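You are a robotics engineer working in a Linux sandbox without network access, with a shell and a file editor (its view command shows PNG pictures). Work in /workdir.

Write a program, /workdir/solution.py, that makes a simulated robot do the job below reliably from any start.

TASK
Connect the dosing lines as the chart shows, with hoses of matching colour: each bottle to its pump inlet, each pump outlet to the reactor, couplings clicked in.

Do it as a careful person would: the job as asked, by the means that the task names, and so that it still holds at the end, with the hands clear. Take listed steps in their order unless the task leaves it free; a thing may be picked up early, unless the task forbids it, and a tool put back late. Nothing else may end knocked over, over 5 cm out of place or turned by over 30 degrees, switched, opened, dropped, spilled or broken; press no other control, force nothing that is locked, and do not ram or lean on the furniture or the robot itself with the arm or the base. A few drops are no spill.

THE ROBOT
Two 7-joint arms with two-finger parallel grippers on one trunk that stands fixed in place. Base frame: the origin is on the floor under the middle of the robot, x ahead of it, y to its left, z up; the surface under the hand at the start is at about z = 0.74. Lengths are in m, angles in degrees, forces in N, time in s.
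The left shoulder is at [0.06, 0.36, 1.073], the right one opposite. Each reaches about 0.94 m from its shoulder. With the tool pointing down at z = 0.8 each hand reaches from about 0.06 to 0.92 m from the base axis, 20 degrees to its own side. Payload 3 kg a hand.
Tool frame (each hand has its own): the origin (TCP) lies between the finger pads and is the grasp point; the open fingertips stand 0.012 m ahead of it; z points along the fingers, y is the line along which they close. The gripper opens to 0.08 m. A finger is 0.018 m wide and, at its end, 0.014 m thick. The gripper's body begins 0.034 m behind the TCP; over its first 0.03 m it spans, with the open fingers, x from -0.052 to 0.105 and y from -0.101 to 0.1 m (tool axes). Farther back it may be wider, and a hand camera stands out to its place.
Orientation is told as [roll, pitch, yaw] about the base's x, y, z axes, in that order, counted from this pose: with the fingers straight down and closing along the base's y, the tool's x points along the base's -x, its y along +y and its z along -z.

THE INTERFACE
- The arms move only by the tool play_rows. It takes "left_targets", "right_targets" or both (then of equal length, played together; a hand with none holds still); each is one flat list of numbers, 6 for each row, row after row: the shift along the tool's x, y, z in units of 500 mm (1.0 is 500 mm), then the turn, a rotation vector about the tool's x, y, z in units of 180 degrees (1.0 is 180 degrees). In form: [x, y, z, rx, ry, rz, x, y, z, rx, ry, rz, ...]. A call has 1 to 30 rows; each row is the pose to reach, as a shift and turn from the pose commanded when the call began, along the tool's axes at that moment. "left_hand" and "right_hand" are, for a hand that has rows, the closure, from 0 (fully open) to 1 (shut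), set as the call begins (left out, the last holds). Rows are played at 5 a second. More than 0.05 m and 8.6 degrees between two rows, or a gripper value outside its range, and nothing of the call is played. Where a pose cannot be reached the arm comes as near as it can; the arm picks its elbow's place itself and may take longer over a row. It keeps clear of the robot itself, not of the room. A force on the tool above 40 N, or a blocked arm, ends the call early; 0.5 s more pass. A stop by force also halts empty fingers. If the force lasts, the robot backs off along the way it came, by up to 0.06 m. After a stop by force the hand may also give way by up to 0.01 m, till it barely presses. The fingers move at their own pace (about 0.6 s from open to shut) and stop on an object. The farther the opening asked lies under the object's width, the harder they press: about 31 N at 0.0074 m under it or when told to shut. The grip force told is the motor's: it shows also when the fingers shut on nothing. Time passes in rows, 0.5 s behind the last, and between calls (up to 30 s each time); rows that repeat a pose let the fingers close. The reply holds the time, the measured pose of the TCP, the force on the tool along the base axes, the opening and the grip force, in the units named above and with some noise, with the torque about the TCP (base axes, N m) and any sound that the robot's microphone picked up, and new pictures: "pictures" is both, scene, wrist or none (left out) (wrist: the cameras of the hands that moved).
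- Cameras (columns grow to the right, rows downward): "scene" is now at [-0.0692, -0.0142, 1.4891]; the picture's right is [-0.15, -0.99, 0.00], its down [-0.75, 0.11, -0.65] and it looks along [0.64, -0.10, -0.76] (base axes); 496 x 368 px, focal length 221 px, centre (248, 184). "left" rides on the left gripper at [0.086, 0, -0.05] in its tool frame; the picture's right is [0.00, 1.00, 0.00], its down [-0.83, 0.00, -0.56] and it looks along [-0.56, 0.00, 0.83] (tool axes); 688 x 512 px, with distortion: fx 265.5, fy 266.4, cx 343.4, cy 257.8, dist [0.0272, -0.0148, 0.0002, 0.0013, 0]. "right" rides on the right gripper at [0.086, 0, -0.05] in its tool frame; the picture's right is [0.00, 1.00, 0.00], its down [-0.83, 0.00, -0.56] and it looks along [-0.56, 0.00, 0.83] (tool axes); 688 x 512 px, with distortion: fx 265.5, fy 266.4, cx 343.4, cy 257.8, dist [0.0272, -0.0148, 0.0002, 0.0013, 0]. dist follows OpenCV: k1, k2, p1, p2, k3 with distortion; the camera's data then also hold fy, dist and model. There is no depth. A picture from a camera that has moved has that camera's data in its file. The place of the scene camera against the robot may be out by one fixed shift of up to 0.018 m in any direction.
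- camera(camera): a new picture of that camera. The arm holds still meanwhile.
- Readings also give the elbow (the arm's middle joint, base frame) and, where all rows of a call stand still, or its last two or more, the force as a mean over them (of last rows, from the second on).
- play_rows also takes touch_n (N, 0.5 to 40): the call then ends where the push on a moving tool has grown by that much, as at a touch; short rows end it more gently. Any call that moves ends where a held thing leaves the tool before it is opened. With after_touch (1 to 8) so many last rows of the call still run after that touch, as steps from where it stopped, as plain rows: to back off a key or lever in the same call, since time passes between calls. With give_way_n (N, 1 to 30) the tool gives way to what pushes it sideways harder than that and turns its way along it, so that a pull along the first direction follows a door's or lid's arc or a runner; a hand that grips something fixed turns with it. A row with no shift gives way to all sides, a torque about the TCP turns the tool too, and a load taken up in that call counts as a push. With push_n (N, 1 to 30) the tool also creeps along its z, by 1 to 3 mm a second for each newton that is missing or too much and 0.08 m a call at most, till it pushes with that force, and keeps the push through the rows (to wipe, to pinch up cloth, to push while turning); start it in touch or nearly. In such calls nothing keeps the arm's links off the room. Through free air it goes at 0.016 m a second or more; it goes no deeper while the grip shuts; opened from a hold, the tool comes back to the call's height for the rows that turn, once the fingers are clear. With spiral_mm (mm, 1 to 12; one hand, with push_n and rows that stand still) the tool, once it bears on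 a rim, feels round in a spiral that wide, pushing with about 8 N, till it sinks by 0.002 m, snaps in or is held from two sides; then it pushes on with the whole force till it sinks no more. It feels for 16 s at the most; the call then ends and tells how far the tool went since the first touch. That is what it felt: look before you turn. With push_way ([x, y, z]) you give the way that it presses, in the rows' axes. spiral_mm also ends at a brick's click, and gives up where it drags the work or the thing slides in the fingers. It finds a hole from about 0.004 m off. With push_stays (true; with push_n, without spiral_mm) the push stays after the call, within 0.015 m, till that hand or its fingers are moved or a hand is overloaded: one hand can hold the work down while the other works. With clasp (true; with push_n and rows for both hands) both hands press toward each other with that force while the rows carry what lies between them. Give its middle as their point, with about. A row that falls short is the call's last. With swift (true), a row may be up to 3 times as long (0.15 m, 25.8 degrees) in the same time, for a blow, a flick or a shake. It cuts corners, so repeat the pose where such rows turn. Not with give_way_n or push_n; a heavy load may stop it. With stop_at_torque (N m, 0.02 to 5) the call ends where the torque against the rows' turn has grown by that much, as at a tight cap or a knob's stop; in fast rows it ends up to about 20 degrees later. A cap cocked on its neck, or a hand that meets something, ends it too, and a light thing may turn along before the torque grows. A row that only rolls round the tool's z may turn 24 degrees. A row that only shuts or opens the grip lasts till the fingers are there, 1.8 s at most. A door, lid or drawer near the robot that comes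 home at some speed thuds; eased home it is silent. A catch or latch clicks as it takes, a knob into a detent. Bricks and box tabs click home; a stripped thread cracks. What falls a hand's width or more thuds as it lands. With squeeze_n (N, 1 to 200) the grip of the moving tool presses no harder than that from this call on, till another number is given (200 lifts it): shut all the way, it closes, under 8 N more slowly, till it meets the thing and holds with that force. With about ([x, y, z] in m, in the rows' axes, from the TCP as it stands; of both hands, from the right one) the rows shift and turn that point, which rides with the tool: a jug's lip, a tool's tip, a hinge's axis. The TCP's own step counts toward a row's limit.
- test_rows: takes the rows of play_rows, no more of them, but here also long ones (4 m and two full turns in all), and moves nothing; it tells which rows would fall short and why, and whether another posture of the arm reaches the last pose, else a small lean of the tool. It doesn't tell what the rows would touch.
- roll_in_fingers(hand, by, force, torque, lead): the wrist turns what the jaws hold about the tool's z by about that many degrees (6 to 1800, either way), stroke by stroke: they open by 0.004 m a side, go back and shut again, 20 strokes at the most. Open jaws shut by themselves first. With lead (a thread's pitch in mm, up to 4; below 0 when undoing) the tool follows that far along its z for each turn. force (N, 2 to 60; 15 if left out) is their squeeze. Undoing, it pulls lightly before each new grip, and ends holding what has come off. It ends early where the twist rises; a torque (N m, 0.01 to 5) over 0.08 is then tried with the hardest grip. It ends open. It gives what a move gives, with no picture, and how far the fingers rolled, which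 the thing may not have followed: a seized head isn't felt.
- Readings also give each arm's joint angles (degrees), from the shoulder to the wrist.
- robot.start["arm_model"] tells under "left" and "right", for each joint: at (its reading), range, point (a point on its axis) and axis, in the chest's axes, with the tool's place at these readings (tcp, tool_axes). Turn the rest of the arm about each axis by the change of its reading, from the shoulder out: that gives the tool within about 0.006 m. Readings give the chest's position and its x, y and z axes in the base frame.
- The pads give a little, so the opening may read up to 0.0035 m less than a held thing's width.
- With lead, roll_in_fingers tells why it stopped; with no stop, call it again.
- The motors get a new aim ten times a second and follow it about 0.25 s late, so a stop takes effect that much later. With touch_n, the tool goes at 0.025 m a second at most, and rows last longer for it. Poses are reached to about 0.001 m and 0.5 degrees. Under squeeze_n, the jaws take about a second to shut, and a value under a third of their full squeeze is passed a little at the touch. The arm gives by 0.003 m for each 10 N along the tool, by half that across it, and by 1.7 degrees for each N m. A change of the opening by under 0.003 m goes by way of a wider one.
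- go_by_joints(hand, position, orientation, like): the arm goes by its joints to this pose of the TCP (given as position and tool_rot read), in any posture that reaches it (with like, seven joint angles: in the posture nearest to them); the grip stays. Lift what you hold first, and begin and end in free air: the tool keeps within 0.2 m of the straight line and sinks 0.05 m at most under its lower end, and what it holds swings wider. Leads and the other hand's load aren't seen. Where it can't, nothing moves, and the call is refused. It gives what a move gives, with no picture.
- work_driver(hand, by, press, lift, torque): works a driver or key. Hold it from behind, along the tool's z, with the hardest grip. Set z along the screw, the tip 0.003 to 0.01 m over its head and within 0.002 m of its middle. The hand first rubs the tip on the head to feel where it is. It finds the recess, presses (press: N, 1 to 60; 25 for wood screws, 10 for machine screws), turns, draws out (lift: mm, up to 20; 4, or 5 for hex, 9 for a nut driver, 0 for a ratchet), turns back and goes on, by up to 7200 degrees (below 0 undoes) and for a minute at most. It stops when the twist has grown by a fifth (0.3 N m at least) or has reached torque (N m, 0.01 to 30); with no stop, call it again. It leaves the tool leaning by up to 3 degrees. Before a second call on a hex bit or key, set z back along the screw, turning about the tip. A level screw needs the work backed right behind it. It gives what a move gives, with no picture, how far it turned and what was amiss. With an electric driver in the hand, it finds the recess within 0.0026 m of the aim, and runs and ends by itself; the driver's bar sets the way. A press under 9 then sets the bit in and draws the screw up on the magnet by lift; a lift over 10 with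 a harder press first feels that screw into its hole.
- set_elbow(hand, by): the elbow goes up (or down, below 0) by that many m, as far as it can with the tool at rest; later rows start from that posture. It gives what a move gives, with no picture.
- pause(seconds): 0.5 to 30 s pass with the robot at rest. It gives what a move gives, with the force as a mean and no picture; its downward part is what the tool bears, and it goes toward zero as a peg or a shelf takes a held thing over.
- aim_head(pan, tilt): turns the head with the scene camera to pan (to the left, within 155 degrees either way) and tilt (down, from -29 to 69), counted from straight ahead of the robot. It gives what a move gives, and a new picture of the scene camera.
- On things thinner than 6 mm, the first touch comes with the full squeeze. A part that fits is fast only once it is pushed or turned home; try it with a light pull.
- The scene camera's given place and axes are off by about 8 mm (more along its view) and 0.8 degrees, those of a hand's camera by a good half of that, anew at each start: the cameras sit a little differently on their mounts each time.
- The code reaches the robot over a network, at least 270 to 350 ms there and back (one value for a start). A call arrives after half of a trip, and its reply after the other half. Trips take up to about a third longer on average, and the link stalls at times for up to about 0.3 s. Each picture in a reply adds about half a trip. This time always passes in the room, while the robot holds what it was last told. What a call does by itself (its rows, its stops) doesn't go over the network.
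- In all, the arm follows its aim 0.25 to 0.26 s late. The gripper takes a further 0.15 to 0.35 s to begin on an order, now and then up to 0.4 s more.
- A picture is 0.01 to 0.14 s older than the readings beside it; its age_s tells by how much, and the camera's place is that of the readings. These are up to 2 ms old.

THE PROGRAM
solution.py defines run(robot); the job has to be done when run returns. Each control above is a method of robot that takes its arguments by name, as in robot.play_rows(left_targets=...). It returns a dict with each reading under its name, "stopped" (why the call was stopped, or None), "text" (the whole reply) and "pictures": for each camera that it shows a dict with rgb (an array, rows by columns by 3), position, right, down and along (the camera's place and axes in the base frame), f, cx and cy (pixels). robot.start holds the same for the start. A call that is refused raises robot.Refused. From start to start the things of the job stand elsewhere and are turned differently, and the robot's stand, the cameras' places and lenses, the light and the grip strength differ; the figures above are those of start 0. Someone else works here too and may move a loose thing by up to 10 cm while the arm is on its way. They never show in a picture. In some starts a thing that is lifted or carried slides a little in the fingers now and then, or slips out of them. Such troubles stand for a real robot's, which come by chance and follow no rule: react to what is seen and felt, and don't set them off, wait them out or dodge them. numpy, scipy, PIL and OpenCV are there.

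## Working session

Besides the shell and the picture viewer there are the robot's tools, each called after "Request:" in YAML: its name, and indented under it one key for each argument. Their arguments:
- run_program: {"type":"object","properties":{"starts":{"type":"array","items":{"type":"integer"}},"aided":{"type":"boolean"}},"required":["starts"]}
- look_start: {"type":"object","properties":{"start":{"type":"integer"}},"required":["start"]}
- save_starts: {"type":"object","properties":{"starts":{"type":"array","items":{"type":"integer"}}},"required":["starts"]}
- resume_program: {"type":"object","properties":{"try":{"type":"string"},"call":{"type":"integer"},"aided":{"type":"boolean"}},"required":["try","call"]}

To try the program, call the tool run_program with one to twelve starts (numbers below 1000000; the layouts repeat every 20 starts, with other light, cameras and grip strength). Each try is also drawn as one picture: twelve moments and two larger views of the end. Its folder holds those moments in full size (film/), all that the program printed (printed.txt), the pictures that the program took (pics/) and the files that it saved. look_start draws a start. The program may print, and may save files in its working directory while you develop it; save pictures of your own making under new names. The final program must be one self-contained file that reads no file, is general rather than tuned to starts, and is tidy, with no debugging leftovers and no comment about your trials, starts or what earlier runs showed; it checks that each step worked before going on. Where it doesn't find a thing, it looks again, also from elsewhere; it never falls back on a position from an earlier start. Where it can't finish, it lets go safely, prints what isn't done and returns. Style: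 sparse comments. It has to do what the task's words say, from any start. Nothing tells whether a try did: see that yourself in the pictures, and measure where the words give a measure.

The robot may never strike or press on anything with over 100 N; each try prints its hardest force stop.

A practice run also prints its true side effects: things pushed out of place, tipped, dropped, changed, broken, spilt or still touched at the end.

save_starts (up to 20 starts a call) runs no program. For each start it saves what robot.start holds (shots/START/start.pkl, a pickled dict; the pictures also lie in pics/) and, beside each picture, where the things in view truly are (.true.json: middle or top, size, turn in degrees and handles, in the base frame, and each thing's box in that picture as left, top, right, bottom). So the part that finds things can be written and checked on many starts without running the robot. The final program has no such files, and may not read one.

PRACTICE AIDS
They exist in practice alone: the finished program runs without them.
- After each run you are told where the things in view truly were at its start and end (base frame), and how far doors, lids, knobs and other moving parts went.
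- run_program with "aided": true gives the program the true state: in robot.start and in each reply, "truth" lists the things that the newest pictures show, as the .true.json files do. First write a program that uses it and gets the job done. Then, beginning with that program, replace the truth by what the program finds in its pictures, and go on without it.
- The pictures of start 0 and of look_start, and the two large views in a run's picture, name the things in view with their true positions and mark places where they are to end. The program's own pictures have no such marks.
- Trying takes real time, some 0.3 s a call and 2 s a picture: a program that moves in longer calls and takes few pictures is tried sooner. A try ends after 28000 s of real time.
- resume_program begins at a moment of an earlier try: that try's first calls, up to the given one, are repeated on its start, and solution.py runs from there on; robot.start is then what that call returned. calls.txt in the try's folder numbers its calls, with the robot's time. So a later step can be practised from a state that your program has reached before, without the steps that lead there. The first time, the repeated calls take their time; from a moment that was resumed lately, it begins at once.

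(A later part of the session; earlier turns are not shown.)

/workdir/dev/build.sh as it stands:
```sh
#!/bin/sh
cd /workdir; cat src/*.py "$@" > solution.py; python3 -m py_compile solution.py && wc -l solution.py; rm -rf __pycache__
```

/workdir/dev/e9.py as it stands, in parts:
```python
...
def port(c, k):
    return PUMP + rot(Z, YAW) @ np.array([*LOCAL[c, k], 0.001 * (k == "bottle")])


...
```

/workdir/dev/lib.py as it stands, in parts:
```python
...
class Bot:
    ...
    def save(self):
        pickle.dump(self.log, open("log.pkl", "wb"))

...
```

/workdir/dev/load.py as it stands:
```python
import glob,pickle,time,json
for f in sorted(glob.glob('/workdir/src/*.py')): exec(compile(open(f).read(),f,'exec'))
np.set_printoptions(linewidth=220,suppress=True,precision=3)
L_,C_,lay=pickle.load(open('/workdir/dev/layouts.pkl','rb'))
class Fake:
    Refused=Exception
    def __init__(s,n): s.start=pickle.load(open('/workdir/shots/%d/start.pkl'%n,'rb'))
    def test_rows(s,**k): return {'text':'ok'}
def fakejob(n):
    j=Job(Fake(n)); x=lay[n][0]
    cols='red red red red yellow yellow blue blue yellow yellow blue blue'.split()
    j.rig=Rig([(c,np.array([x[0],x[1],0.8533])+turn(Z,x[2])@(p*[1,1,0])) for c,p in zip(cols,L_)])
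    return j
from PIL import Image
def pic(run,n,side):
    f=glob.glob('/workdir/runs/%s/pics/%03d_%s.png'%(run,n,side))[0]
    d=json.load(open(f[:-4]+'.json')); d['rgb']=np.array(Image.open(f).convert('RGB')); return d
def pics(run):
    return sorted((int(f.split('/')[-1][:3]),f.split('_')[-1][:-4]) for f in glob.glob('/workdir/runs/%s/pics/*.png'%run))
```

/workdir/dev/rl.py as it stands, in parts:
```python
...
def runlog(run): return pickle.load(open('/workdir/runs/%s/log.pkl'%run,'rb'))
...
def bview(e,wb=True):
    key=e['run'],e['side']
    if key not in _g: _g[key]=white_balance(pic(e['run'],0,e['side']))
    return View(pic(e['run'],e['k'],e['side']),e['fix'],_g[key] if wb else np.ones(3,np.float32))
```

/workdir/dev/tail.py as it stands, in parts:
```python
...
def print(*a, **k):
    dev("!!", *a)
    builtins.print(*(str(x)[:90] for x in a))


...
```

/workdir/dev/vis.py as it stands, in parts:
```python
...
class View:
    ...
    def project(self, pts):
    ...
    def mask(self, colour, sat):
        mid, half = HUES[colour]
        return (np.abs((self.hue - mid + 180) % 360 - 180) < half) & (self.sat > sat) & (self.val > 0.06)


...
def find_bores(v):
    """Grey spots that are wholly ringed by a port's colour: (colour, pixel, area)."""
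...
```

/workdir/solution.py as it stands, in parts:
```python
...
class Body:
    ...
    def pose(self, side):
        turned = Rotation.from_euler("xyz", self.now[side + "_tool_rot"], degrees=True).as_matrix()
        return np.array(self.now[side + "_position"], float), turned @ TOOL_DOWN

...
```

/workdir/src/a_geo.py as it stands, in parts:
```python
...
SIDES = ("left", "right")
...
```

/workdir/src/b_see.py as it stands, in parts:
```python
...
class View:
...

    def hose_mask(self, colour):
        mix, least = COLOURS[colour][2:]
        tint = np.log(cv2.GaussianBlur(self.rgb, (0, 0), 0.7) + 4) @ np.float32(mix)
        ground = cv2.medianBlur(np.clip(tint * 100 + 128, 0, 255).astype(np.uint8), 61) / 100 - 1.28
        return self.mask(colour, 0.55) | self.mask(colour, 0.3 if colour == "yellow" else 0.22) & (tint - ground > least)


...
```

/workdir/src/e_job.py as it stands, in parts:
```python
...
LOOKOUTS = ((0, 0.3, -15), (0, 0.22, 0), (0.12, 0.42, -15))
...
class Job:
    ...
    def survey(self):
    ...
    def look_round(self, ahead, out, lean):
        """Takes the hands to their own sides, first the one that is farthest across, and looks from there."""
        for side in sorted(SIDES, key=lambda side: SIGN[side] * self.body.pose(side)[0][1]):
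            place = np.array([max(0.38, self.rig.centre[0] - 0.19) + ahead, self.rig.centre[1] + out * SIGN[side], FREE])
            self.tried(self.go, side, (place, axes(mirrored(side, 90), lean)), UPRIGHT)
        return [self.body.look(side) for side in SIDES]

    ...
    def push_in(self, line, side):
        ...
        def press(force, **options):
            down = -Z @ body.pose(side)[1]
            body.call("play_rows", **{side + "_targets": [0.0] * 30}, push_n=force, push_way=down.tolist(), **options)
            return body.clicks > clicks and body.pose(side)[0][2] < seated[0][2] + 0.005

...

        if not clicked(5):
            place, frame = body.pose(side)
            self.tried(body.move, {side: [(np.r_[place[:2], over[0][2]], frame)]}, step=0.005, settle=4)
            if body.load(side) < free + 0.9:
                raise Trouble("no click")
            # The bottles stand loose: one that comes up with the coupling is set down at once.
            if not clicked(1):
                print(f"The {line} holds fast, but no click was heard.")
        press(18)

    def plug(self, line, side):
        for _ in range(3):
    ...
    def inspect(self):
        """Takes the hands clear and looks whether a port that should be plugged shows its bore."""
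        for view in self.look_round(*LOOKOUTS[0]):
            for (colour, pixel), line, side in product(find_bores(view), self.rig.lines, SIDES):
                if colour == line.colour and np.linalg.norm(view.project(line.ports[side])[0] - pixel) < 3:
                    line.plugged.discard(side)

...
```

Request:
resume_program:
  try: "028_start203"
  call: 65

```text
start 203: the program ran to its end; ended at 130 s after 0 calls; force stops 1, the hardest at 40 N; side effects: dp blue hose0 a is still touched; dp blue hose0 b is still touched; dp blue hose0 is still touched; picture: runs/029_start203/film.png
truly, at the start (base frame, m): red hose middle [0.305, 0.247, 0.75]; red coupling middle [0.308, 0.427, 0.754], turned 134.0 degrees; red coupling middle [0.302, 0.066, 0.754], turned 131.0 degrees; yellow hose middle [0.352, 0.246, 0.75]; yellow coupling middle [0.355, 0.426, 0.754], turned 134.0 degrees; yellow coupling middle [0.349, 0.066, 0.754], turned 131.0 degrees; blue hose middle [0.399, 0.245, 0.75]; blue coupling middle [0.402, 0.425, 0.754], turned 134.0 degrees; blue coupling middle [0.396, 0.065, 0.754], turned 131.0 degrees; yellow hose middle [0.294, -0.229, 0.75]; yellow coupling middle [0.284, -0.049, 0.754], turned 138.0 degrees; yellow coupling middle [0.304, -0.409, 0.754], turned 135.0 degrees; blue hose middle [0.341, -0.226, 0.75]; blue coupling middle [0.331, -0.046, 0.754], turned 138.0 degrees; blue coupling middle [0.35, -0.406, 0.754], turned 135.0 degrees; red hose middle [0.388, -0.224, 0.75]
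truly, at the end (base frame, m): red hose middle [0.305, 0.246, 0.75]; red coupling middle [0.308, 0.426, 0.754], turned 152.0 degrees; red coupling middle [0.302, 0.066, 0.754], turned 145.0 degrees; yellow hose middle [0.352, 0.246, 0.75]; yellow coupling middle [0.355, 0.426, 0.754], turned 152.0 degrees; yellow coupling middle [0.349, 0.065, 0.754], turned 145.0 degrees; blue hose middle [0.556, -0.097, 0.996]; blue coupling middle [0.598, -0.036, 0.859], turned -21.0 degrees; blue coupling middle [0.511, -0.205, 0.989], turned -86.0 degrees; yellow hose middle [0.294, -0.229, 0.75]; yellow coupling middle [0.284, -0.049, 0.754], turned 138.0 degrees; yellow coupling middle [0.304, -0.409, 0.754], turned 135.0 degrees; blue hose middle [0.341, -0.226, 0.75]; blue coupling middle [0.331, -0.046, 0.754], turned 138.0 degrees; blue coupling middle [0.35, -0.406, 0.754], turned 135.0 degrees; red hose middle [0.388, -0.224, 0.75]
130.1 stopped in row 5 (left hand): the force on the tool passed its limit at 40 N (the readings are from after the stop); the commanded pose is now the measured one None
{'left_position': [0.5875, -0.0317, 0.8744], 'left_contact_force': [-0.3, 0.2, 0.3], 'right_position': [0.5114, -0.2099, 1.0081], 'right_contact_force': [0.2, 0.5, -0.7]}
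```

Request:
resume_program:
  try: "028_start917"
  call: 123

```text
start 917: the program ran to its end; ended at 249 s after 0 calls; force stops 0; side effects: dp blue hose0 a is still touched; dp blue hose0 b is still touched; dp blue hose0 is still touched; dp blue hose1 is still touched; picture: runs/030_start917/film.png
truly, at the start (base frame, m): red hose middle [0.396, 0.186, 0.75]; red coupling middle [0.398, 0.366, 0.754], turned 134.0 degrees; red coupling middle [0.394, 0.006, 0.754], turned 132.0 degrees; yellow hose middle [0.443, 0.185, 0.75]; yellow coupling middle [0.445, 0.365, 0.754], turned 134.0 degrees; yellow coupling middle [0.441, 0.005, 0.754], turned 132.0 degrees; blue hose middle [0.49, 0.185, 0.75]; blue coupling middle [0.492, 0.365, 0.754], turned 134.0 degrees; blue coupling middle [0.488, 0.005, 0.754], turned 132.0 degrees; yellow hose middle [0.387, -0.289, 0.75]; yellow coupling middle [0.39, -0.109, 0.754], turned 134.0 degrees; yellow coupling middle [0.383, -0.469, 0.754], turned 131.0 degrees; blue hose middle [0.434, -0.29, 0.75]; blue coupling middle [0.437, -0.11, 0.754], turned 134.0 degrees; blue coupling middle [0.43, -0.47, 0.754], turned 131.0 degrees; red hose middle [0.481, -0.291, 0.75]
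truly, at the end (base frame, m): red hose middle [0.396, 0.186, 0.75]; red coupling middle [0.398, 0.366, 0.754], turned -165.0 degrees; red coupling middle [0.394, 0.006, 0.754], turned -165.0 degrees; yellow hose middle [0.443, 0.185, 0.75]; yellow coupling middle [0.445, 0.365, 0.754], turned -165.0 degrees; yellow coupling middle [0.441, 0.005, 0.754], turned -165.0 degrees; blue hose middle [0.65, -0.185, 0.995]; blue coupling middle [0.693, -0.125, 0.859], turned -38.0 degrees; blue coupling middle [0.603, -0.292, 0.989], turned -88.0 degrees; yellow hose middle [0.387, -0.289, 0.75]; yellow coupling middle [0.39, -0.109, 0.754], turned -166.0 degrees; yellow coupling middle [0.383, -0.469, 0.754], turned -166.0 degrees; blue hose middle [0.651, 0.018, 0.943]; blue coupling middle [0.573, 0.086, 0.86], turned -86.0 degrees; red hose middle [0.481, -0.291, 0.75]; red coupling middle [0.484, -0.111, 0.754], turned -166.0 degrees
248.3 None None
{'left_position': [0.6847, -0.1214, 0.8768], 'left_contact_force': [-3.9, 1.0, 16.5], 'right_position': [0.6024, -0.2983, 1.0065], 'right_contact_force': [0.4, 0.2, -0.4]}
```

```bash
cd /workdir && sh dev/build.sh && md5sum solution.py
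```

```text
1100 solution.py
315c2a894d7d2939f54ec409d89d6567  solution.py
```

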